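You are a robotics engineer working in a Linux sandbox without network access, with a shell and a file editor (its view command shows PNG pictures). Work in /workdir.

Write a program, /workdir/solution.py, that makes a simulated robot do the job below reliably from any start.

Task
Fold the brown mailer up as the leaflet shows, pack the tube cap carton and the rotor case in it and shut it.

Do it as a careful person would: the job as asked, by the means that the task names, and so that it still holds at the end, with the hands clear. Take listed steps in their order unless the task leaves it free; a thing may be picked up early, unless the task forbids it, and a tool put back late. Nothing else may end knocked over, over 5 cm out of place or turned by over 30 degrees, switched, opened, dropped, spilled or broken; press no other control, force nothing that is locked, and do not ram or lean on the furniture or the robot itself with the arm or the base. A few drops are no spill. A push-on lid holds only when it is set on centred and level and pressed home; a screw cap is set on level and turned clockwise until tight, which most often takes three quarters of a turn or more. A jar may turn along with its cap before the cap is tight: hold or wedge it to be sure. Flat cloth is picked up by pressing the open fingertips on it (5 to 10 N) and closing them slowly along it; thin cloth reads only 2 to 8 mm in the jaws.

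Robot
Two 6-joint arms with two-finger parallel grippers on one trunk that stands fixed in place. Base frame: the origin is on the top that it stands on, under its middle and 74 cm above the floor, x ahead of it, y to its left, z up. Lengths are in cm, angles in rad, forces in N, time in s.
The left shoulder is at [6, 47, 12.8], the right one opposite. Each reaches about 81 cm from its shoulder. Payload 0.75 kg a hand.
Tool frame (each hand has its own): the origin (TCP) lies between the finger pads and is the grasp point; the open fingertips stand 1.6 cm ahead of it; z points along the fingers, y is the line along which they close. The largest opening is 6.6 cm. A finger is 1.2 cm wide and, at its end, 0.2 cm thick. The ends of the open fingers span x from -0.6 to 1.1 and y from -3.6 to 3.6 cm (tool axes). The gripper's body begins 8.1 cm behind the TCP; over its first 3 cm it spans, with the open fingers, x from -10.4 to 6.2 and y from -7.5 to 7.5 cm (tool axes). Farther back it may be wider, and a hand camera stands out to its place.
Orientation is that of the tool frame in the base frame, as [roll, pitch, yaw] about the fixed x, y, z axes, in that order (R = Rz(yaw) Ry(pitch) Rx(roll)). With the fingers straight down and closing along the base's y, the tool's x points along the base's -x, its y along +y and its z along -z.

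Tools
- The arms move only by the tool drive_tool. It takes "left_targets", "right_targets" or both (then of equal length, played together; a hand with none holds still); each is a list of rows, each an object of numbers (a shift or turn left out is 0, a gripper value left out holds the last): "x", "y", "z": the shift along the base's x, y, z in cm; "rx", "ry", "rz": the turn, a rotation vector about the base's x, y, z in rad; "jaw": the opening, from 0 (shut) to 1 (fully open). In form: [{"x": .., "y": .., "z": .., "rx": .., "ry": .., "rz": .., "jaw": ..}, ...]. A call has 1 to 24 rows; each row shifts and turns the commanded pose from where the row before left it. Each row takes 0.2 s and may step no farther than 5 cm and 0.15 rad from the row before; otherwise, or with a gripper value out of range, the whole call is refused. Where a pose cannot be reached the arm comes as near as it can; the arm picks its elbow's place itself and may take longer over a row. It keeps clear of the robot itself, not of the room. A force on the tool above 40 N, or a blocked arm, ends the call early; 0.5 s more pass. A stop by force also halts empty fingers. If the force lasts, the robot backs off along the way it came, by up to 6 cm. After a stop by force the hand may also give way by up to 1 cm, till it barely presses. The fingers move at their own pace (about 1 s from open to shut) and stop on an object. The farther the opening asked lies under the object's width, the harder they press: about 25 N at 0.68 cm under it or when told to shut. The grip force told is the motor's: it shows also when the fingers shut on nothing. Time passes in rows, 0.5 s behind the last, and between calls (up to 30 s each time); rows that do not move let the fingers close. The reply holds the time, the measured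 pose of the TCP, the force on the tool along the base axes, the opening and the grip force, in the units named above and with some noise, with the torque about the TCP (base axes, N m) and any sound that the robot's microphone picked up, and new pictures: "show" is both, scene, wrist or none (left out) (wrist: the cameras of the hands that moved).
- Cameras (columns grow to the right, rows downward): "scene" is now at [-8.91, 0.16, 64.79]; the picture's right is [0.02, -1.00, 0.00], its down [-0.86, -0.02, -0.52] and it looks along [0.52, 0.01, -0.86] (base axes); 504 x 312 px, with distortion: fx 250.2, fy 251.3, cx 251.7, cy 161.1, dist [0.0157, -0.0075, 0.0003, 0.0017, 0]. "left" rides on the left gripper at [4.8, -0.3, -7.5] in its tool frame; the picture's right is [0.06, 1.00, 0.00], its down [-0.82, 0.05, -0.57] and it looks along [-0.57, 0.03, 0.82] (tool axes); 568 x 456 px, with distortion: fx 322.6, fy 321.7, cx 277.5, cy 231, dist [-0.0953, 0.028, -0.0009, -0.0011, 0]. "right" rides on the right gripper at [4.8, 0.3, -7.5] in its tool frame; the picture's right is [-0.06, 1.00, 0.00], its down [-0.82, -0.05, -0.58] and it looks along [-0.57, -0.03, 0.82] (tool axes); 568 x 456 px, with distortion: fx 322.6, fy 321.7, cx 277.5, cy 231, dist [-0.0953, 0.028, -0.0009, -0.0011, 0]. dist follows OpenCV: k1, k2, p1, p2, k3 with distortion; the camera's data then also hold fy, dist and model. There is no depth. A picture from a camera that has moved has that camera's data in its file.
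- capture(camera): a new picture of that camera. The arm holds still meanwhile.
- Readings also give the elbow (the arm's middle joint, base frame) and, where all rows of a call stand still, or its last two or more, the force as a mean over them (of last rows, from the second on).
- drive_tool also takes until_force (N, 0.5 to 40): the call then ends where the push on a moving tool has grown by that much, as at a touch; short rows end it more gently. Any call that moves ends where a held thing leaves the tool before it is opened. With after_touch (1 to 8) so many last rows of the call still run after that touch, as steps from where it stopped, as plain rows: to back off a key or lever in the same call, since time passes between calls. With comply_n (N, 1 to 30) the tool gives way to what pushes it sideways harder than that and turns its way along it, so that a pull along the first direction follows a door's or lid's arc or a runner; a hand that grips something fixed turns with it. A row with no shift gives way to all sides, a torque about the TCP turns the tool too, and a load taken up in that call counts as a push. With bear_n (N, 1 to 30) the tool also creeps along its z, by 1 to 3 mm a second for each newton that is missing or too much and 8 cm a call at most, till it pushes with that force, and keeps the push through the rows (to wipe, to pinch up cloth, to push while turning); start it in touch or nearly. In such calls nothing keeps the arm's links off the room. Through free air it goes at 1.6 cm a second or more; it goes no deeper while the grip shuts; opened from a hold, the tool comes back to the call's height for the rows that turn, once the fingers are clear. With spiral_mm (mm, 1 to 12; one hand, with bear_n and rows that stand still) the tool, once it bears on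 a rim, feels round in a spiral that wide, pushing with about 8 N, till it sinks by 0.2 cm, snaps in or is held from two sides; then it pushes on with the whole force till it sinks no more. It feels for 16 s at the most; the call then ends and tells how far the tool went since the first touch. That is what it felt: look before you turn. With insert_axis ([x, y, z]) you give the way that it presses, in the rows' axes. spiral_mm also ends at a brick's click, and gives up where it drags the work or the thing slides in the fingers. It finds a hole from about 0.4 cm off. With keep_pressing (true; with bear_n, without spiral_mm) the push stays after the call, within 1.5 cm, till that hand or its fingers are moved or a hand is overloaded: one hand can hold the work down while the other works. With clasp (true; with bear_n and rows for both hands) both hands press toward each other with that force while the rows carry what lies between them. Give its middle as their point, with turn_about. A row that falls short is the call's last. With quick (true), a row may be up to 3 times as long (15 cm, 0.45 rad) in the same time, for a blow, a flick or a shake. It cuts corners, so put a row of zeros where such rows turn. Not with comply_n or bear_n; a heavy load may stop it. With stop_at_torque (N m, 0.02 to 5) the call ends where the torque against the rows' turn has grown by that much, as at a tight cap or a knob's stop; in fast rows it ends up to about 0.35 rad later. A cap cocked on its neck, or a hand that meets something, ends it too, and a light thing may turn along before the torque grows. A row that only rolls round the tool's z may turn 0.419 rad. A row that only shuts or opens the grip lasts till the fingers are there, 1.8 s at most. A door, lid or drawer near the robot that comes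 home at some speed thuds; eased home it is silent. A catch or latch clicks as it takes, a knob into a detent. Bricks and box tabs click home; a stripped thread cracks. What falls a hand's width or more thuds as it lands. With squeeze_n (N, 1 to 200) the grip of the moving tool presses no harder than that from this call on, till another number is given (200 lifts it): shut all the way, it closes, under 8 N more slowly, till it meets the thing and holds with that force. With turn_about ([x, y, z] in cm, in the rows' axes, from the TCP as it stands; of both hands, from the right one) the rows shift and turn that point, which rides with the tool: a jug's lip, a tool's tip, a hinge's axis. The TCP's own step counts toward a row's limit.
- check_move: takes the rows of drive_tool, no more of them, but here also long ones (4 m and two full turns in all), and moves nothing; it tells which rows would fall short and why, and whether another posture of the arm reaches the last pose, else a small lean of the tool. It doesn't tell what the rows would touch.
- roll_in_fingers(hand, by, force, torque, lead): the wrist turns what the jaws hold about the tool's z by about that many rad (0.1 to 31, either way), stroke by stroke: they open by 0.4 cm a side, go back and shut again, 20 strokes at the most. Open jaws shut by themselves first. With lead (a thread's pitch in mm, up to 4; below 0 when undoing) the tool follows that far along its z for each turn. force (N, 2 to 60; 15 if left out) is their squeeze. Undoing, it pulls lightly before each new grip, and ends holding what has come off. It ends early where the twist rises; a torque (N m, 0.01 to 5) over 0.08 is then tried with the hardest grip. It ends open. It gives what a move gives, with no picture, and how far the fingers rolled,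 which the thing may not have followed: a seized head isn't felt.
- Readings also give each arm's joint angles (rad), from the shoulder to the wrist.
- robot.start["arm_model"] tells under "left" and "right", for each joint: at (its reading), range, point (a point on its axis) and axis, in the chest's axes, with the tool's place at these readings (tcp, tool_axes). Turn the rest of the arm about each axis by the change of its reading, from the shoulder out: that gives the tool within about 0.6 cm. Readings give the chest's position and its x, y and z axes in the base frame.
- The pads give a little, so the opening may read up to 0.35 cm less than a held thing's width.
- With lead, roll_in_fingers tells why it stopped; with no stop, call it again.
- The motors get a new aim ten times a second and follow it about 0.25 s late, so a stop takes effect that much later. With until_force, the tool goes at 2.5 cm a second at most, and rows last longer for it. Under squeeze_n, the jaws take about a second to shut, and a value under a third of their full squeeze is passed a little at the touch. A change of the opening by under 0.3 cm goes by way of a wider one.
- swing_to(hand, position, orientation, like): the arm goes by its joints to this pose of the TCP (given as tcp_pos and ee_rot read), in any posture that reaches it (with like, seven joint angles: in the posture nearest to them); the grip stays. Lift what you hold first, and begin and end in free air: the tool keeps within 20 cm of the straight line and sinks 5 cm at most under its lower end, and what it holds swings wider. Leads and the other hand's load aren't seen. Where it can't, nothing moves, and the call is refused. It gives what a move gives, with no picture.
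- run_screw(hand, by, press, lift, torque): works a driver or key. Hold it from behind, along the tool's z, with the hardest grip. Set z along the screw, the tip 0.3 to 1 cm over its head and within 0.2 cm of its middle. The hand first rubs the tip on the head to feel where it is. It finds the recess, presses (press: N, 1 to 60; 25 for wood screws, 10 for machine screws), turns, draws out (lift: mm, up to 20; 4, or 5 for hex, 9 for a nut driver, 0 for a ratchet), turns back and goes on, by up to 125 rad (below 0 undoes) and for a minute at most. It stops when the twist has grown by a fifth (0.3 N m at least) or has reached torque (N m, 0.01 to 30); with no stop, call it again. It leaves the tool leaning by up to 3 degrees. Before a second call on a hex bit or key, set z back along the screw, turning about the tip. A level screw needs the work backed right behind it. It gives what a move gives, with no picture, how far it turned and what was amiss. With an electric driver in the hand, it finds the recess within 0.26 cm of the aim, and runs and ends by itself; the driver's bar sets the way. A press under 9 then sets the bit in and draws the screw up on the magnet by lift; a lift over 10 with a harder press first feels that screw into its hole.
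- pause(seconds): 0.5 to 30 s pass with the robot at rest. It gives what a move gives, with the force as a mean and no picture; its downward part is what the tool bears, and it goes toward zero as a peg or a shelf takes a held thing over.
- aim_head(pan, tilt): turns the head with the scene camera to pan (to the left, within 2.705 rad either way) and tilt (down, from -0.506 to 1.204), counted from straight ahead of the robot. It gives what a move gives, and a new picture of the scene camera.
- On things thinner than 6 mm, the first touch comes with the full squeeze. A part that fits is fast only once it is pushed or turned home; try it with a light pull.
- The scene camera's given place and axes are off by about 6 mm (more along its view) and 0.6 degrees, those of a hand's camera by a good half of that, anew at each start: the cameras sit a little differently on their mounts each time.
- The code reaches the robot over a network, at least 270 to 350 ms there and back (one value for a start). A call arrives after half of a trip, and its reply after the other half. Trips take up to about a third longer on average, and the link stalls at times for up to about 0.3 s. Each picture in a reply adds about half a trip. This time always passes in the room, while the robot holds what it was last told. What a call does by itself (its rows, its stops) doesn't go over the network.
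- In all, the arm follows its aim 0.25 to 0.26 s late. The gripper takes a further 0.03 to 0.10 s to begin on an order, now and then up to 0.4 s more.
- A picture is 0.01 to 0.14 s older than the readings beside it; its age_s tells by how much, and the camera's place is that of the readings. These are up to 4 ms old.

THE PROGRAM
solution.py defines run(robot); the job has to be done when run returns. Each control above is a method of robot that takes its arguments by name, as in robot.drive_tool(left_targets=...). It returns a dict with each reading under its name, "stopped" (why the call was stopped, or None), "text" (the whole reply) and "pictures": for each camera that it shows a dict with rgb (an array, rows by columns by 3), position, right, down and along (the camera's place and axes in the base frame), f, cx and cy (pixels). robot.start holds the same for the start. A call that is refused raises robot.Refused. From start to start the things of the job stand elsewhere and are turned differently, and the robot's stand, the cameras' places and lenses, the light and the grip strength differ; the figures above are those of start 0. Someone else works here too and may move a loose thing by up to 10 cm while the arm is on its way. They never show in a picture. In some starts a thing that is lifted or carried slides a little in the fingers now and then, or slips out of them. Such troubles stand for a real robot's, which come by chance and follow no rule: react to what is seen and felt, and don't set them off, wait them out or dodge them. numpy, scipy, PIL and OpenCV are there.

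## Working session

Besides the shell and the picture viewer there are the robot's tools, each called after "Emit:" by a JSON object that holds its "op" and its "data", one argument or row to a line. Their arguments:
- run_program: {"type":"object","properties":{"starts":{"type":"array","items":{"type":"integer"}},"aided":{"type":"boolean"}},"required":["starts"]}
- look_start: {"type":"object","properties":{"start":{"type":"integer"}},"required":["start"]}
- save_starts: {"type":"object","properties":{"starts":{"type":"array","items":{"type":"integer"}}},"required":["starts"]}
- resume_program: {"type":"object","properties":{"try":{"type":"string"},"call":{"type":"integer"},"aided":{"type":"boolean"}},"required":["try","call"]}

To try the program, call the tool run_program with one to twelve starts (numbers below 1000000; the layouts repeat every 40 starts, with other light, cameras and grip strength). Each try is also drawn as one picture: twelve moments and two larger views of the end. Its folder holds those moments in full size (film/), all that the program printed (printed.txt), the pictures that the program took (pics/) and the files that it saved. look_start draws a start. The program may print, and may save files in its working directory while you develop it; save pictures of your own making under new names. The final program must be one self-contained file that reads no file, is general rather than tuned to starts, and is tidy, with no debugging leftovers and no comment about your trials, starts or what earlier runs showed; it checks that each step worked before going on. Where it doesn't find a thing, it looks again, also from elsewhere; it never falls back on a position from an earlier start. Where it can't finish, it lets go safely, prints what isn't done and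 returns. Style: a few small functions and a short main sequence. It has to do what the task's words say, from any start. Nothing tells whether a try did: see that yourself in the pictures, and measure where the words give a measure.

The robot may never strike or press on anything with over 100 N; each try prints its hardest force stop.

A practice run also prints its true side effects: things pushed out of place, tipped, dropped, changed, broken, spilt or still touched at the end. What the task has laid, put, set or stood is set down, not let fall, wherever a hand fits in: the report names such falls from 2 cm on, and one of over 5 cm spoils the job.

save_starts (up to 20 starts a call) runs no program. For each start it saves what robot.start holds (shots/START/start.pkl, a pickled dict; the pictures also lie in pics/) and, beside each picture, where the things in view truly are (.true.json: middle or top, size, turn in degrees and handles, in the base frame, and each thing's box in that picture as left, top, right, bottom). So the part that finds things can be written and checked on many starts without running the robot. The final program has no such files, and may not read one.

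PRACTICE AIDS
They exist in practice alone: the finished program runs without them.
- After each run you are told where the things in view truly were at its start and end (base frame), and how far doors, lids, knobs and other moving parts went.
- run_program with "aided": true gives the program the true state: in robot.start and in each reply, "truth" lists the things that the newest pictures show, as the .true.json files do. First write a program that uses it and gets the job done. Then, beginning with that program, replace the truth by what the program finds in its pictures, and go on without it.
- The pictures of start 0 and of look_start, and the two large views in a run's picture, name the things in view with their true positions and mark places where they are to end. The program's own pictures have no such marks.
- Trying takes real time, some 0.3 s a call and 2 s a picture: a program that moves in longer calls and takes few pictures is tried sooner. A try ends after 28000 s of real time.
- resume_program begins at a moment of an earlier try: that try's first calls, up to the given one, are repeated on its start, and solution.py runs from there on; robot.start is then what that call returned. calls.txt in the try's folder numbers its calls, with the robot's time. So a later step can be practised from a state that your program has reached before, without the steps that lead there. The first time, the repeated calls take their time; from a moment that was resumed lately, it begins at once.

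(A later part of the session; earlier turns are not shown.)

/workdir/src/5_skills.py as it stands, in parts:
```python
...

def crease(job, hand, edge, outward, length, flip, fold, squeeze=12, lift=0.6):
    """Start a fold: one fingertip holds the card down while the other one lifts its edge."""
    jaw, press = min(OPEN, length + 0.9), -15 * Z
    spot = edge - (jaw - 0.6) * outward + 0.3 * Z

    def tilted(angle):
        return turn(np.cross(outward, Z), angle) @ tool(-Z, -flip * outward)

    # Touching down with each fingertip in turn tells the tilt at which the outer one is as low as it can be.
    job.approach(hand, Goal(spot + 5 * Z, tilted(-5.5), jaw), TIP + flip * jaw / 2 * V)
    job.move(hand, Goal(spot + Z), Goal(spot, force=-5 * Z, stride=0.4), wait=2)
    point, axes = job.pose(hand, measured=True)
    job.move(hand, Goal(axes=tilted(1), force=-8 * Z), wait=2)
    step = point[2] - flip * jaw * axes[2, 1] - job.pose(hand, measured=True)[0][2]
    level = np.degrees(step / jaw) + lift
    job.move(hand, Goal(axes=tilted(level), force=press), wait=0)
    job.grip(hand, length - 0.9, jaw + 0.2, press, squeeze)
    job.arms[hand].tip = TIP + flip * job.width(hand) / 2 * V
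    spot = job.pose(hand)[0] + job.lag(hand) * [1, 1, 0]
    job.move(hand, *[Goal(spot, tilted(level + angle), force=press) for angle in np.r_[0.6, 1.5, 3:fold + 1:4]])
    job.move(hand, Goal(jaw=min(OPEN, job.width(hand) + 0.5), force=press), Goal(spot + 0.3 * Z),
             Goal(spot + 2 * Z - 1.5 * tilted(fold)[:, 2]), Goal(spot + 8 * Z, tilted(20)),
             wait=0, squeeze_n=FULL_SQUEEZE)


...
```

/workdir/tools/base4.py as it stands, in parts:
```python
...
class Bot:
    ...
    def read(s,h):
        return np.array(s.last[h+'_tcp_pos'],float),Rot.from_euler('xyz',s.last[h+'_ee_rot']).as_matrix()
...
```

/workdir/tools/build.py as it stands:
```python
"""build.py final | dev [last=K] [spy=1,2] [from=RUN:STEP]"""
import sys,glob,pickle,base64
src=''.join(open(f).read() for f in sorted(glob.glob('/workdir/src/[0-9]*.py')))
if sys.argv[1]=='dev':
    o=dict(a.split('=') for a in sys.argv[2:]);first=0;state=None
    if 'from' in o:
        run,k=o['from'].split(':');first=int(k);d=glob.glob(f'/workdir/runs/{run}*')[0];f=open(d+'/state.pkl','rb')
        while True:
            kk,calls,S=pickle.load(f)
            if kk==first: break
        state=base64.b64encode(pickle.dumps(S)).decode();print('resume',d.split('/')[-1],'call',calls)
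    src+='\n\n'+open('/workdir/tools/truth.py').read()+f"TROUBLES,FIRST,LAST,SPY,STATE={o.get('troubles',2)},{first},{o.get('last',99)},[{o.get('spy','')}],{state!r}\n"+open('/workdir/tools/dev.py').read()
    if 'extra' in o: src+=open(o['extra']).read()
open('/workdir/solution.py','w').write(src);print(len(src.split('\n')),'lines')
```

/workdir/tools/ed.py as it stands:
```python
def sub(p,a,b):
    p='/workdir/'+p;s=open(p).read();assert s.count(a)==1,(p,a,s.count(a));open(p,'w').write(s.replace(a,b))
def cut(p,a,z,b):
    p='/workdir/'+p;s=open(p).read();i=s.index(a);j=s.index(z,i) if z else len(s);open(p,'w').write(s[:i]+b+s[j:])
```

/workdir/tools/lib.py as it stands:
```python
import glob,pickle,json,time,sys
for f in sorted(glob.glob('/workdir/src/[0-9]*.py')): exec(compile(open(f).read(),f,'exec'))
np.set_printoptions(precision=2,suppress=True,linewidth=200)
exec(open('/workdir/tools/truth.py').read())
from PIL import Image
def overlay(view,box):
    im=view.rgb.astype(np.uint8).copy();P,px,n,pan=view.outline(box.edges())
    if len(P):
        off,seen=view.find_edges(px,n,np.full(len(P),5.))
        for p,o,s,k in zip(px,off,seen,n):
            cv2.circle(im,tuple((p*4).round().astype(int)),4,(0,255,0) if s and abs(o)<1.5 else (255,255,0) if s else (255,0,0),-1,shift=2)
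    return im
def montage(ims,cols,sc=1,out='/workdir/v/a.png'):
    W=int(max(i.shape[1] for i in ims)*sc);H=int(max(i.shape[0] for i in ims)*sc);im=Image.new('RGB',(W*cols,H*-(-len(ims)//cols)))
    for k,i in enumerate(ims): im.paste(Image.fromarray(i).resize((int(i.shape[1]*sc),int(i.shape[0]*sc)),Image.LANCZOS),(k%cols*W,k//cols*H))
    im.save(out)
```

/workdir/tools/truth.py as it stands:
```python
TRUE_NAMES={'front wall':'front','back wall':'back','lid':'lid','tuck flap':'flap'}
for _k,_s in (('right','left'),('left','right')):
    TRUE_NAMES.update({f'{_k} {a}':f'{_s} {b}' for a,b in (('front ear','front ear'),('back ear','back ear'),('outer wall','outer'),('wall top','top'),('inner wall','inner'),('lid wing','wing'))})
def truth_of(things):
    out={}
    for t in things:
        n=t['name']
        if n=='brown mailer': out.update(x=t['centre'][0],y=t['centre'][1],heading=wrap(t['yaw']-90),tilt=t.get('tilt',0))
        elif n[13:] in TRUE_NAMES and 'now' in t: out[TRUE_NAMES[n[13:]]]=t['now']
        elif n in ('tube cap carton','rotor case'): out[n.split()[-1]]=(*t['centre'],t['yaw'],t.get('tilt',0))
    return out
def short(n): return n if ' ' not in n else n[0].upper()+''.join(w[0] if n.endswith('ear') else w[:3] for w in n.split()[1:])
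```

Emit:
{"op": "run_program", "data": {
  "starts": [19,8,3,36],
  "aided": true
}}

```text
start 19: the program ran to its end; ended at 250 s after 82 calls; force stops 0; side effects: none; picture: runs/065_start19/film.png
truly, at the start (base frame, cm): brown mailer middle [13.2, 2.3, 0.2], turned 92.0 degrees; tube cap carton middle [18.2, 34.1, 0.9], turned -81.0 degrees; brown mailer inside top [12.8, 2.2, 0.3], turned 92.0 degrees; rotor case middle [7.0, -33.0, 0.9], turned 152.0 degrees; brown mailer left front ear middle [21.5, -7.7, 0.2], turned to -0.0 degrees (shut 90.0, open 0.0); brown mailer front wall middle [21.2, 2.6, 0.2], turned to 0.0 degrees (shut 90.0, open 0.0); brown mailer left outer wall middle [13.6, -9.0, 0.2], turned to -0.0 degrees (shut 90.0, open 0.0); brown mailer left wall top middle [13.7, -12.3, 0.2], turned to -0.0 degrees (shut 90.0, open 0.0); brown mailer left inner wall middle [13.8, -15.5, 0.2], turned to -0.0 degrees (shut 90.0, open 0.0); brown mailer right front ear middle [20.7, 12.8, 0.2], turned to -0.0 degrees (shut 90.0, open 0.0); brown mailer left back ear middle [5.6, -8.3, 0.2], turned to 0.0 degrees (shut 90.0, open 0.0); brown mailer right outer wall middle [12.7, 13.5, 0.2], turned to -0.0 degrees (shut 90.0, open 0.0); brown mailer back wall middle [5.0, 1.9, 0.2], turned to -0.0 degrees (shut 90.0, open 0.0); brown mailer right inner wall middle [12.5, 20.0, 0.2], turned to -0.0 degrees (shut 90.0, open 0.0); brown mailer right wall top middle [12.6, 16.8, 0.2], turned to -0.0 degrees (shut 90.0, open 0.0); brown mailer right back ear middle [4.8, 12.2, 0.2], turned to 0.0 degrees (shut 90.0, open 0.0)
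truly, at the end (base frame, cm): brown mailer middle [20.9, 4.8, 0.2], turned 90.0 degrees; tube cap carton middle [18.2, 34.1, 0.9], turned -81.0 degrees; brown mailer inside top [20.5, 4.9, 0.3], turned 90.0 degrees; rotor case middle [7.0, -33.0, 0.9], turned 152.0 degrees; brown mailer right front ear middle [28.9, 15.1, 0.2], turned to 0.3 degrees (shut 90.0, open 0.0); brown mailer right inner wall middle [21.0, 22.6, 0.2], turned to 0.1 degrees (shut 90.0, open 0.0); brown mailer right wall top middle [21.0, 19.4, 0.2], turned to -0.1 degrees (shut 90.0, open 0.0); brown mailer right outer wall middle [20.9, 16.1, 0.2], turned to 0.0 degrees (shut 90.0, open 0.0); brown mailer left inner wall middle [20.8, -12.9, 0.2], turned to -0.1 degrees (shut 90.0, open 0.0); brown mailer left wall top middle [20.8, -9.7, 0.2], turned to 0.3 degrees (shut 90.0, open 0.0); brown mailer front wall middle [29.0, 4.8, 0.2], turned to 0.2 degrees (shut 90.0, open 0.0); brown mailer left front ear middle [28.8, -5.4, 0.2], turned to 0.2 degrees (shut 90.0, open 0.0); brown mailer right back ear middle [13.0, 15.1, 0.2], turned to 0.4 degrees (shut 90.0, open 0.0); brown mailer left outer wall middle [20.8, -6.5, 0.2], turned to -0.0 degrees (shut 90.0, open 0.0); brown mailer left back ear middle [12.9, -5.4, 0.2], turned to 0.4 degrees (shut 90.0, open 0.0); brown mailer back wall middle [12.8, 4.9, 0.2], turned to -0.0 degrees (shut 90.0, open 0.0)
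truly, parts that move: brown mailer left front ear turns from 90 (shut) to 0 (open) degrees: -0 at the start, -0 to 0.2 on the way, 0.2 at the end; brown mailer front wall turns from 90 (shut) to 0 (open) degrees: 0 at the start, 0 to 13.4 on the way, 0.2 at the end; brown mailer left outer wall turns from 90 (shut) to 0 (open) degrees: -0 at the start, -0.1 to 0.6 on the way, -0 at the end; brown mailer left wall top turns from 90 (shut) to 0 (open) degrees: -0 at the start, -0 to 1.1 on the way, 0.3 at the end; brown mailer left inner wall turns from 90 (shut) to 0 (open) degrees: -0 at the start, -0.1 to -0 on the way, -0.1 at the end; brown mailer right front ear turns from 90 (shut) to 0 (open) degrees: -0 at the start, -0 to 0.4 on the way, 0.3 at the end; brown mailer left back ear turns from 90 (shut) to 0 (open) degrees: 0 at the start, 0 to 0.4 on the way, 0.4 at the end; brown mailer right outer wall turns from 90 (shut) to 0 (open) degrees: -0 at the start, -0.2 to 0.2 on the way, 0 at the end

start 8: the program ran to its end; ended at 284 s after 94 calls; force stops 0; side effects: none; picture: runs/065_start8/film.png
truly, at the start (base frame, cm): brown mailer middle [15.4, 2.5, 0.2], turned 126.0 degrees; tube cap carton middle [13.7, 34.7, 0.9], turned -112.0 degrees; brown mailer inside top [15.1, 2.3, 0.3], turned 126.0 degrees; rotor case middle [14.6, -25.7, 0.9], turned -44.0 degrees; brown mailer left front ear middle [27.9, -1.1, 0.2], turned to -0.0 degrees (shut 90.0, open 0.0); brown mailer left inner wall middle [25.8, -11.9, 0.2], turned to -0.0 degrees (shut 90.0, open 0.0); brown mailer left wall top middle [23.9, -9.3, 0.2], turned to -0.0 degrees (shut 90.0, open 0.0); brown mailer left outer wall middle [22.0, -6.6, 0.2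], turned to -0.0 degrees (shut 90.0, open 0.0); brown mailer front wall middle [22.0, 7.2, 0.2], turned to 0.0 degrees (shut 90.0, open 0.0); brown mailer left back ear middle [15.0, -10.4, 0.2], turned to 0.0 degrees (shut 90.0, open 0.0); brown mailer back wall middle [8.8, -2.2, 0.2], turned to -0.0 degrees (shut 90.0, open 0.0); brown mailer right front ear middle [15.9, 15.5, 0.2], turned to -0.0 degrees (shut 90.0, open 0.0); brown mailer left lid wing middle [7.8, -14.4, 0.2], turned to 0.0 degrees (shut 90.0, open 0.0); brown mailer right outer wall middle [8.8, 11.7, 0.2], turned to -0.0 degrees (shut 90.0, open 0.0); brown mailer lid middle [2.4, -6.8, 0.2], turned to -0.0 degrees (shut 90.0, open 0.0); brown mailer right wall top middle [6.9, 14.4, 0.2], turned to -0.0 degrees (shut 90.0, open 0.0)
truly, at the end (base frame, cm): brown mailer middle [24.9, 5.3, 0.2], turned 98.0 degrees; tube cap carton middle [13.7, 34.7, 0.9], turned -112.0 degrees; brown mailer inside top [24.5, 5.3, 0.3], turned 98.0 degrees; rotor case middle [13.2, -27.9, 0.9], turned 0.0 degrees; brown mailer right front ear middle [31.3, 16.6, 0.2], turned to 0.3 degrees (shut 90.0, open 0.0); brown mailer right wall top middle [22.8, 19.8, 0.2], turned to -0.1 degrees (shut 90.0, open 0.0); brown mailer right inner wall middle [22.3, 22.9, 0.2], turned to 0.1 degrees (shut 90.0, open 0.0); brown mailer right outer wall middle [23.3, 16.5, 0.2], turned to 0.0 degrees (shut 90.0, open 0.0); brown mailer left inner wall middle [27.5, -12.3, 0.2], turned to -0.1 degrees (shut 90.0, open 0.0); brown mailer left wall top middle [27.1, -9.1, 0.2], turned to 0.2 degrees (shut 90.0, open 0.0); brown mailer right back ear middle [15.6, 14.3, 0.2], turned to 0.1 degrees (shut 90.0, open 0.0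); brown mailer front wall middle [32.9, 6.5, 0.2], turned to 0.2 degrees (shut 90.0, open 0.0); brown mailer left outer wall middle [26.6, -5.9, 0.2], turned to -0.0 degrees (shut 90.0, open 0.0); brown mailer left front ear middle [34.3, -3.7, 0.2], turned to 0.1 degrees (shut 90.0, open 0.0); brown mailer left back ear middle [18.5, -6.0, 0.2], turned to 0.3 degrees (shut 90.0, open 0.0); brown mailer back wall middle [16.9, 4.1, 0.2], turned to -0.0 degrees (shut 90.0, open 0.0)
truly, parts that move: brown mailer left front ear turns from 90 (shut) to 0 (open) degrees: -0 at the start, -0 to 0.1 on the way, 0.1 at the end; brown mailer left inner wall turns from 90 (shut) to 0 (open) degrees: -0 at the start, -0.1 to -0 on the way, -0.1 at the end; brown mailer left wall top turns from 90 (shut) to 0 (open) degrees: -0 at the start, -0 to 0.5 on the way, 0.2 at the end; brown mailer left outer wall turns from 90 (shut) to 0 (open) degrees: -0 at the start, -0 to 0.4 on the way, -0 at the end; brown mailer front wall turns from 90 (shut) to 0 (open) degrees: 0 at the start, 0 to 13.6 on the way, 0.2 at the end; brown mailer left back ear turns from 90 (shut) to 0 (open) degrees: 0 at the start, 0 to 0.3 on the way, 0.3 at the end; brown mailer back wall turns from 90 (shut) to 0 (open) degrees: -0 at the start, -0.1 to -0 on the way, -0 at the end; brown mailer right front ear turns from 90 (shut) to 0 (open) degrees: -0 at the start, -0 to 0.3 on the way, 0.3 at the end

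start 3: the program ran to its end; ended at 244 s after 82 calls; force stops 0; side effects: none; picture: runs/065_start3/film.png
truly, at the start (base frame, cm): brown mailer middle [13.5, -1.0, 0.2], turned 103.0 degrees; tube cap carton middle [11.0, 30.9, 0.9], turned -15.0 degrees; brown mailer inside top [13.1, -1.0, 0.3], turned 103.0 degrees; rotor case middle [3.5, -23.1, 0.9], turned -10.0 degrees; brown mailer left front ear middle [23.5, -9.2, 0.2], turned to -0.0 degrees (shut 90.0, open 0.0); brown mailer front wall middle [21.4, 0.8, 0.2], turned to 0.0 degrees (shut 90.0, open 0.0); brown mailer left wall top middle [16.7, -15.2, 0.2], turned to -0.0 degrees (shut 90.0, open 0.0); brown mailer left outer wall middle [16.0, -12.0, 0.2], turned to -0.0 degrees (shut 90.0, open 0.0); brown mailer left inner wall middle [17.4, -18.3, 0.2], turned to -0.0 degrees (shut 90.0, open 0.0); brown mailer right front ear middle [19.0, 10.8, 0.2], turned to -0.0 degrees (shut 90.0, open 0.0); brown mailer left back ear middle [8.0, -12.7, 0.2], turned to 0.0 degrees (shut 90.0, open 0.0); brown mailer right outer wall middle [11.0, 10.1, 0.2], turned to -0.0 degrees (shut 90.0, open 0.0); brown mailer right wall top middle [10.3, 13.3, 0.2], turned to -0.0 degrees (shut 90.0, open 0.0); brown mailer right inner wall middle [9.6, 16.4, 0.2], turned to -0.0 degrees (shut 90.0, open 0.0); brown mailer back wall middle [5.6, -2.7, 0.2], turned to -0.0 degrees (shut 90.0, open 0.0); brown mailer left lid wing middle [-0.1, -13.6, 0.2], turned to 0.0 degrees (shut 90.0, open 0.0)
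truly, at the end (base frame, cm): brown mailer middle [20.3, 2.3, 0.2], turned 90.0 degrees; tube cap carton middle [11.0, 30.9, 0.9], turned -15.0 degrees; brown mailer inside top [19.9, 2.3, 0.3], turned 90.0 degrees; rotor case middle [3.5, -23.1, 0.9], turned -10.0 degrees; brown mailer right inner wall middle [20.4, 20.1, 0.2], turned to 1.2 degrees (shut 90.0, open 0.0); brown mailer right front ear middle [28.3, 12.5, 0.2], turned to 0.2 degrees (shut 90.0, open 0.0); brown mailer right wall top middle [20.3, 16.9, 0.2], turned to -0.9 degrees (shut 90.0, open 0.0); brown mailer left inner wall middle [20.3, -15.5, 0.2], turned to -0.1 degrees (shut 90.0, open 0.0); brown mailer right outer wall middle [20.3, 13.6, 0.2], turned to 0.1 degrees (shut 90.0, open 0.0); brown mailer left wall top middle [20.3, -12.3, 0.2], turned to 0.1 degrees (shut 90.0, open 0.0); brown mailer left front ear middle [28.3, -7.9, 0.2], turned to 0.6 degrees (shut 90.0, open 0.0); brown mailer left outer wall middle [20.3, -9.0, 0.2], turned to 0.0 degrees (shut 90.0, open 0.0); brown mailer right back ear middle [12.4, 12.6, 0.2], turned to 0.4 degrees (shut 90.0, open 0.0); brown mailer front wall middle [28.4, 2.3, 0.2], turned to 0.2 degrees (shut 90.0, open 0.0); brown mailer left back ear middle [12.4, -7.9, 0.2], turned to 0.4 degrees (shut 90.0, open 0.0); brown mailer back wall middle [12.2, 2.3, 0.2], turned to -0.0 degrees (shut 90.0, open 0.0)
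truly, parts that move: brown mailer left front ear turns from 90 (shut) to 0 (open) degrees: -0 at the start, -0 to 0.7 on the way, 0.6 at the end; brown mailer front wall turns from 90 (shut) to 0 (open) degrees: 0 at the start, 0 to 14.4 on the way, 0.2 at the end; brown mailer left wall top turns from 90 (shut) to 0 (open) degrees: -0 at the start, -0 to 1.3 on the way, 0.1 at the end; brown mailer left outer wall turns from 90 (shut) to 0 (open) degrees: -0 at the start, -0.1 to 0.7 on the way, 0 at the end; brown mailer left inner wall turns from 90 (shut) to 0 (open) degrees: -0 at the start, -0.1 to -0 on the way, -0.1 at the end; brown mailer right front ear turns from 90 (shut) to 0 (open) degrees: -0 at the start, -0 to 0.2 on the way, 0.2 at the end; brown mailer left back ear turns from 90 (shut) to 0 (open) degrees: 0 at the start, 0 to 0.5 on the way, 0.4 at the end; brown mailer right outer wall turns from 90 (shut) to 0 (open) degrees: -0 at the start, -0.2 to 0.3 on the way, 0.1 at the end

start 36: the program ran to its end; ended at 257 s after 84 calls; force stops 0; side effects: none; picture: runs/065_start36/film.png
truly, at the start (base frame, cm): brown mailer middle [16.3, -9.4, 0.2], turned 105.0 degrees; tube cap carton middle [0.0, 23.3, 0.9], turned -102.0 degrees; brown mailer inside top [15.9, -9.5, 0.3], turned 105.0 degrees; rotor case middle [7.6, -31.3, 0.9], turned 63.0 degrees; brown mailer left inner wall middle [21.0, -26.6, 0.2], turned to -0.0 degrees (shut 90.0, open 0.0); brown mailer left wall top middle [20.2, -23.5, 0.2], turned to -0.0 degrees (shut 90.0, open 0.0); brown mailer left front ear middle [26.7, -17.2, 0.2], turned to -0.0 degrees (shut 90.0, open 0.0); brown mailer left outer wall middle [19.3, -20.3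, 0.2], turned to -0.0 degrees (shut 90.0, open 0.0); brown mailer left back ear middle [11.3, -21.4, 0.2], turned to 0.0 degrees (shut 90.0, open 0.0); brown mailer front wall middle [24.1, -7.3, 0.2], turned to 0.0 degrees (shut 90.0, open 0.0); brown mailer left lid wing middle [3.3, -22.7, 0.2], turned to 0.0 degrees (shut 90.0, open 0.0); brown mailer back wall middle [8.5, -11.5, 0.2], turned to -0.0 degrees (shut 90.0, open 0.0)
truly, at the end (base frame, cm): brown mailer middle [20.9, 7.7, 0.2], turned 93.0 degrees; tube cap carton middle [0.0, 23.3, 0.9], turned -102.0 degrees; brown mailer inside top [20.5, 7.7, 0.3], turned 93.0 degrees; rotor case middle [7.6, -31.3, 0.9], turned 63.0 degrees; brown mailer right front ear middle [28.4, 18.3, 0.2], turned to 0.3 degrees (shut 90.0, open 0.0); brown mailer right wall top middle [20.2, 22.3, 0.2], turned to -0.1 degrees (shut 90.0, open 0.0); brown mailer right outer wall middle [20.4, 19.0, 0.2], turned to 0.0 degrees (shut 90.0, open 0.0); brown mailer right inner wall middle [20.1, 25.5, 0.2], turned to 0.1 degrees (shut 90.0, open 0.0); brown mailer front wall middle [28.9, 8.1, 0.2], turned to 0.1 degrees (shut 90.0, open 0.0); brown mailer left inner wall middle [21.7, -10.1, 0.2], turned to -0.1 degrees (shut 90.0, open 0.0); brown mailer left wall top middle [21.5, -6.9, 0.2], turned to 0.2 degrees (shut 90.0, open 0.0); brown mailer right back ear middle [12.5, 17.6, 0.2], turned to 0.1 degrees (shut 90.0, open 0.0); brown mailer left front ear middle [29.3, -2.2, 0.2], turned to 0.3 degrees (shut 90.0, open 0.0); brown mailer left outer wall middle [21.4, -3.6, 0.2], turned to -0.0 degrees (shut 90.0, open 0.0); brown mailer back wall middle [12.8, 7.3, 0.2], turned to -0.0 degrees (shut 90.0, open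 0.0); brown mailer left back ear middle [13.4, -2.9, 0.2], turned to 0.3 degrees (shut 90.0, open 0.0)
truly, parts that move: brown mailer left inner wall turns from 90 (shut) to 0 (open) degrees: -0 at the start, -0.1 to -0 on the way, -0.1 at the end; brown mailer left wall top turns from 90 (shut) to 0 (open) degrees: -0 at the start, -0 to 0.7 on the way, 0.2 at the end; brown mailer left front ear turns from 90 (shut) to 0 (open) degrees: -0 at the start, -0 to 0.3 on the way, 0.3 at the end; brown mailer left outer wall turns from 90 (shut) to 0 (open) degrees: -0 at the start, -0.1 to 0.5 on the way, -0 at the end; brown mailer left back ear turns from 90 (shut) to 0 (open) degrees: 0 at the start, 0 to 0.3 on the way, 0.3 at the end; brown mailer front wall turns from 90 (shut) to 0 (open) degrees: 0 at the start, 0 to 13.9 on the way, 0.1 at the end; brown mailer left lid wing turns from 90 (shut) to 0 (open) degrees: 0 at the start, 0 to 0.1 on the way, 0.1 at the end; brown mailer back wall turns from 90 (shut) to 0 (open) degrees: -0 at the start, -0.1 to -0 on the way, -0 at the end
```

```bash
cd /workdir; for d in runs/065*; do echo "## $d"; grep -E "PROBE|^!" $d/log.txt | sed -E 's/stopped.*/STOP/' | cut -c7-120; done
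```

```text
## runs/065_start19
front base #15 zA 0.34 t* -6.2 lag -0.18 -0.32 w 6.09 5.67 F 23 15 wall 13.4
front N9 #17 zA 0.30 t* -5.7 lag 0.02 -0.04 w 5.82 5.70 F 22 14 wall 13.0
front l0 #19 zA 0.29 t* -5.6 lag 0.16 0.26 w 6.09 5.70 F 21 14 wall 11.2
front l1.2 #21 zA 0.33 t* -5.8 lag 0.05 0.29 w 5.88 5.70 F 23 15 wall 13.0
left  base #24 zA 0.31 t* -2.5 lag 0.15 0.27 w 5.31 0.00 F 13 4 wall 0.1
left  N9 #27 zA 0.31 t* -2.6 lag 0.05 0.03 w 5.94 5.79 F 12 23 wall 12.4
left  l0 #29 zA 0.30 t* -2.5 lag 0.11 0.30 w 5.40 5.40 F 14 24 wall 14.0
left  l1.2 #31 zA 0.29 t* -2.5 lag -0.00 0.31 w 5.16 0.09 F 15 6 wall 0.1
## runs/065_start3
front base #16 zA 0.31 t* -6.0 lag -0.09 -0.19 w 6.14 5.65 F 21 6 wall 13.4
front N9 #18 zA 0.29 t* -5.9 lag -0.00 -0.18 w 5.96 5.87 F 21 14 wall 14.4
front l0 #20 zA 0.31 t* -6.2 lag -0.01 -0.12 w 6.07 5.62 F 21 12 wall 13.7
front l1.2 #22 zA 0.31 t* -6.1 lag -0.01 -0.19 w 6.05 5.69 F 25 14 wall 13.5
left  base #25 zA 0.36 t* -2.2 lag 0.02 0.12 w 5.62 5.45 F 13 23 wall 13.2
left  N9 #27 zA 0.33 t* -2.2 lag 0.03 0.01 w 5.80 5.72 F 13 24 wall 12.9
left  l0 #29 zA 0.35 t* -2.2 lag 0.10 0.13 w 5.65 5.49 F 15 23 wall 13.1
left  l1.2 #31 zA 0.33 t* -2.2 lag 0.02 0.07 w 5.65 1.98 F 14 10 wall 1.4
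## runs/065_start36
front base #15 zA 0.13 t* -5.8 lag -0.17 -0.32 w 6.05 5.62 F 19 12 wall 13.4
front N9 #17 zA 0.12 t* -5.7 lag -0.07 -0.25 w 5.98 5.89 F 21 12 wall 13.9
front l0 #19 zA 0.12 t* -5.8 lag -0.18 -0.32 w 6.19 5.66 F 20 13 wall 13.5
front l1.2 #21 zA 0.13 t* -6.3 lag -0.06 -0.22 w 5.90 5.63 F 21 12 wall 13.7
left  base #24 zA 0.25 t* -2.5 lag 0.23 0.41 w 5.28 0.70 F 13 9 wall 0.2
left  N9 #27 zA 0.24 t* -2.5 lag 0.13 0.08 w 5.87 3.90 F 13 12 wall 1.3
left  l0 #30 zA 0.26 t* -2.8 lag 0.18 0.33 w 5.41 5.38 F 14 25 wall 14.4
left  l1.2 #32 zA 0.26 t* -2.8 lag 0.10 0.34 w 5.28 1.07 F 13 3 wall 0.2
## runs/065_start8
front base #18 zA 0.20 t* -2.9 lag -0.18 -0.31 w 6.04 3.43 F 20 5 wall 0.1
front N9 #21 zA 0.18 t* -3.0 lag -0.12 -0.36 w 5.94 5.84 F 19 14 wall 13.6
front l0 #23 zA 0.19 t* -3.0 lag -0.05 0.16 w 5.68 5.61 F 20 12 wall 12.8
front l1.2 #25 zA 0.17 t* -2.8 lag -0.02 -0.24 w 5.87 3.04 F 20 8 wall 0.1
left  base #29 zA 0.38 t* -2.1 lag 0.21 0.23 w 5.61 2.87 F 13 10 wall 1.4
left  N9 #32 zA 0.40 t* -2.2 lag 0.22 0.17 w 5.68 5.64 F 13 22 wall 13.4
left  l0 #34 zA 0.40 t* -2.4 lag 0.17 0.33 w 5.51 5.38 F 13 22 wall 14.0
left  l1.2 #36 zA 0.41 t* -2.3 lag 0.24 0.30 w 5.41 2.18 F 14 10 wall 0.5
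```

```bash
cd /workdir && cat > /tmp/e.py <<'EOF'
exec(open('/workdir/tools/ed.py').read())
sub('src/5_skills.py',", fold, squeeze=12, lift=0.6):",", fold):")
sub('src/5_skills.py',"np.degrees(step / jaw) + lift","np.degrees(step / jaw) - 0.1")
sub('src/5_skills.py',"jaw + 0.2, press, squeeze)","jaw + 0.2, press, squeeze=9.5)")
EOF
python3 /tmp/e.py; python3 tools/dry.py 37 -q -f | cut -c1-170 | tail; python3 tools/build.py dev troubles=3
```

```text
layout 37
The mailer is folded, packed and shut.
1444 lines
```

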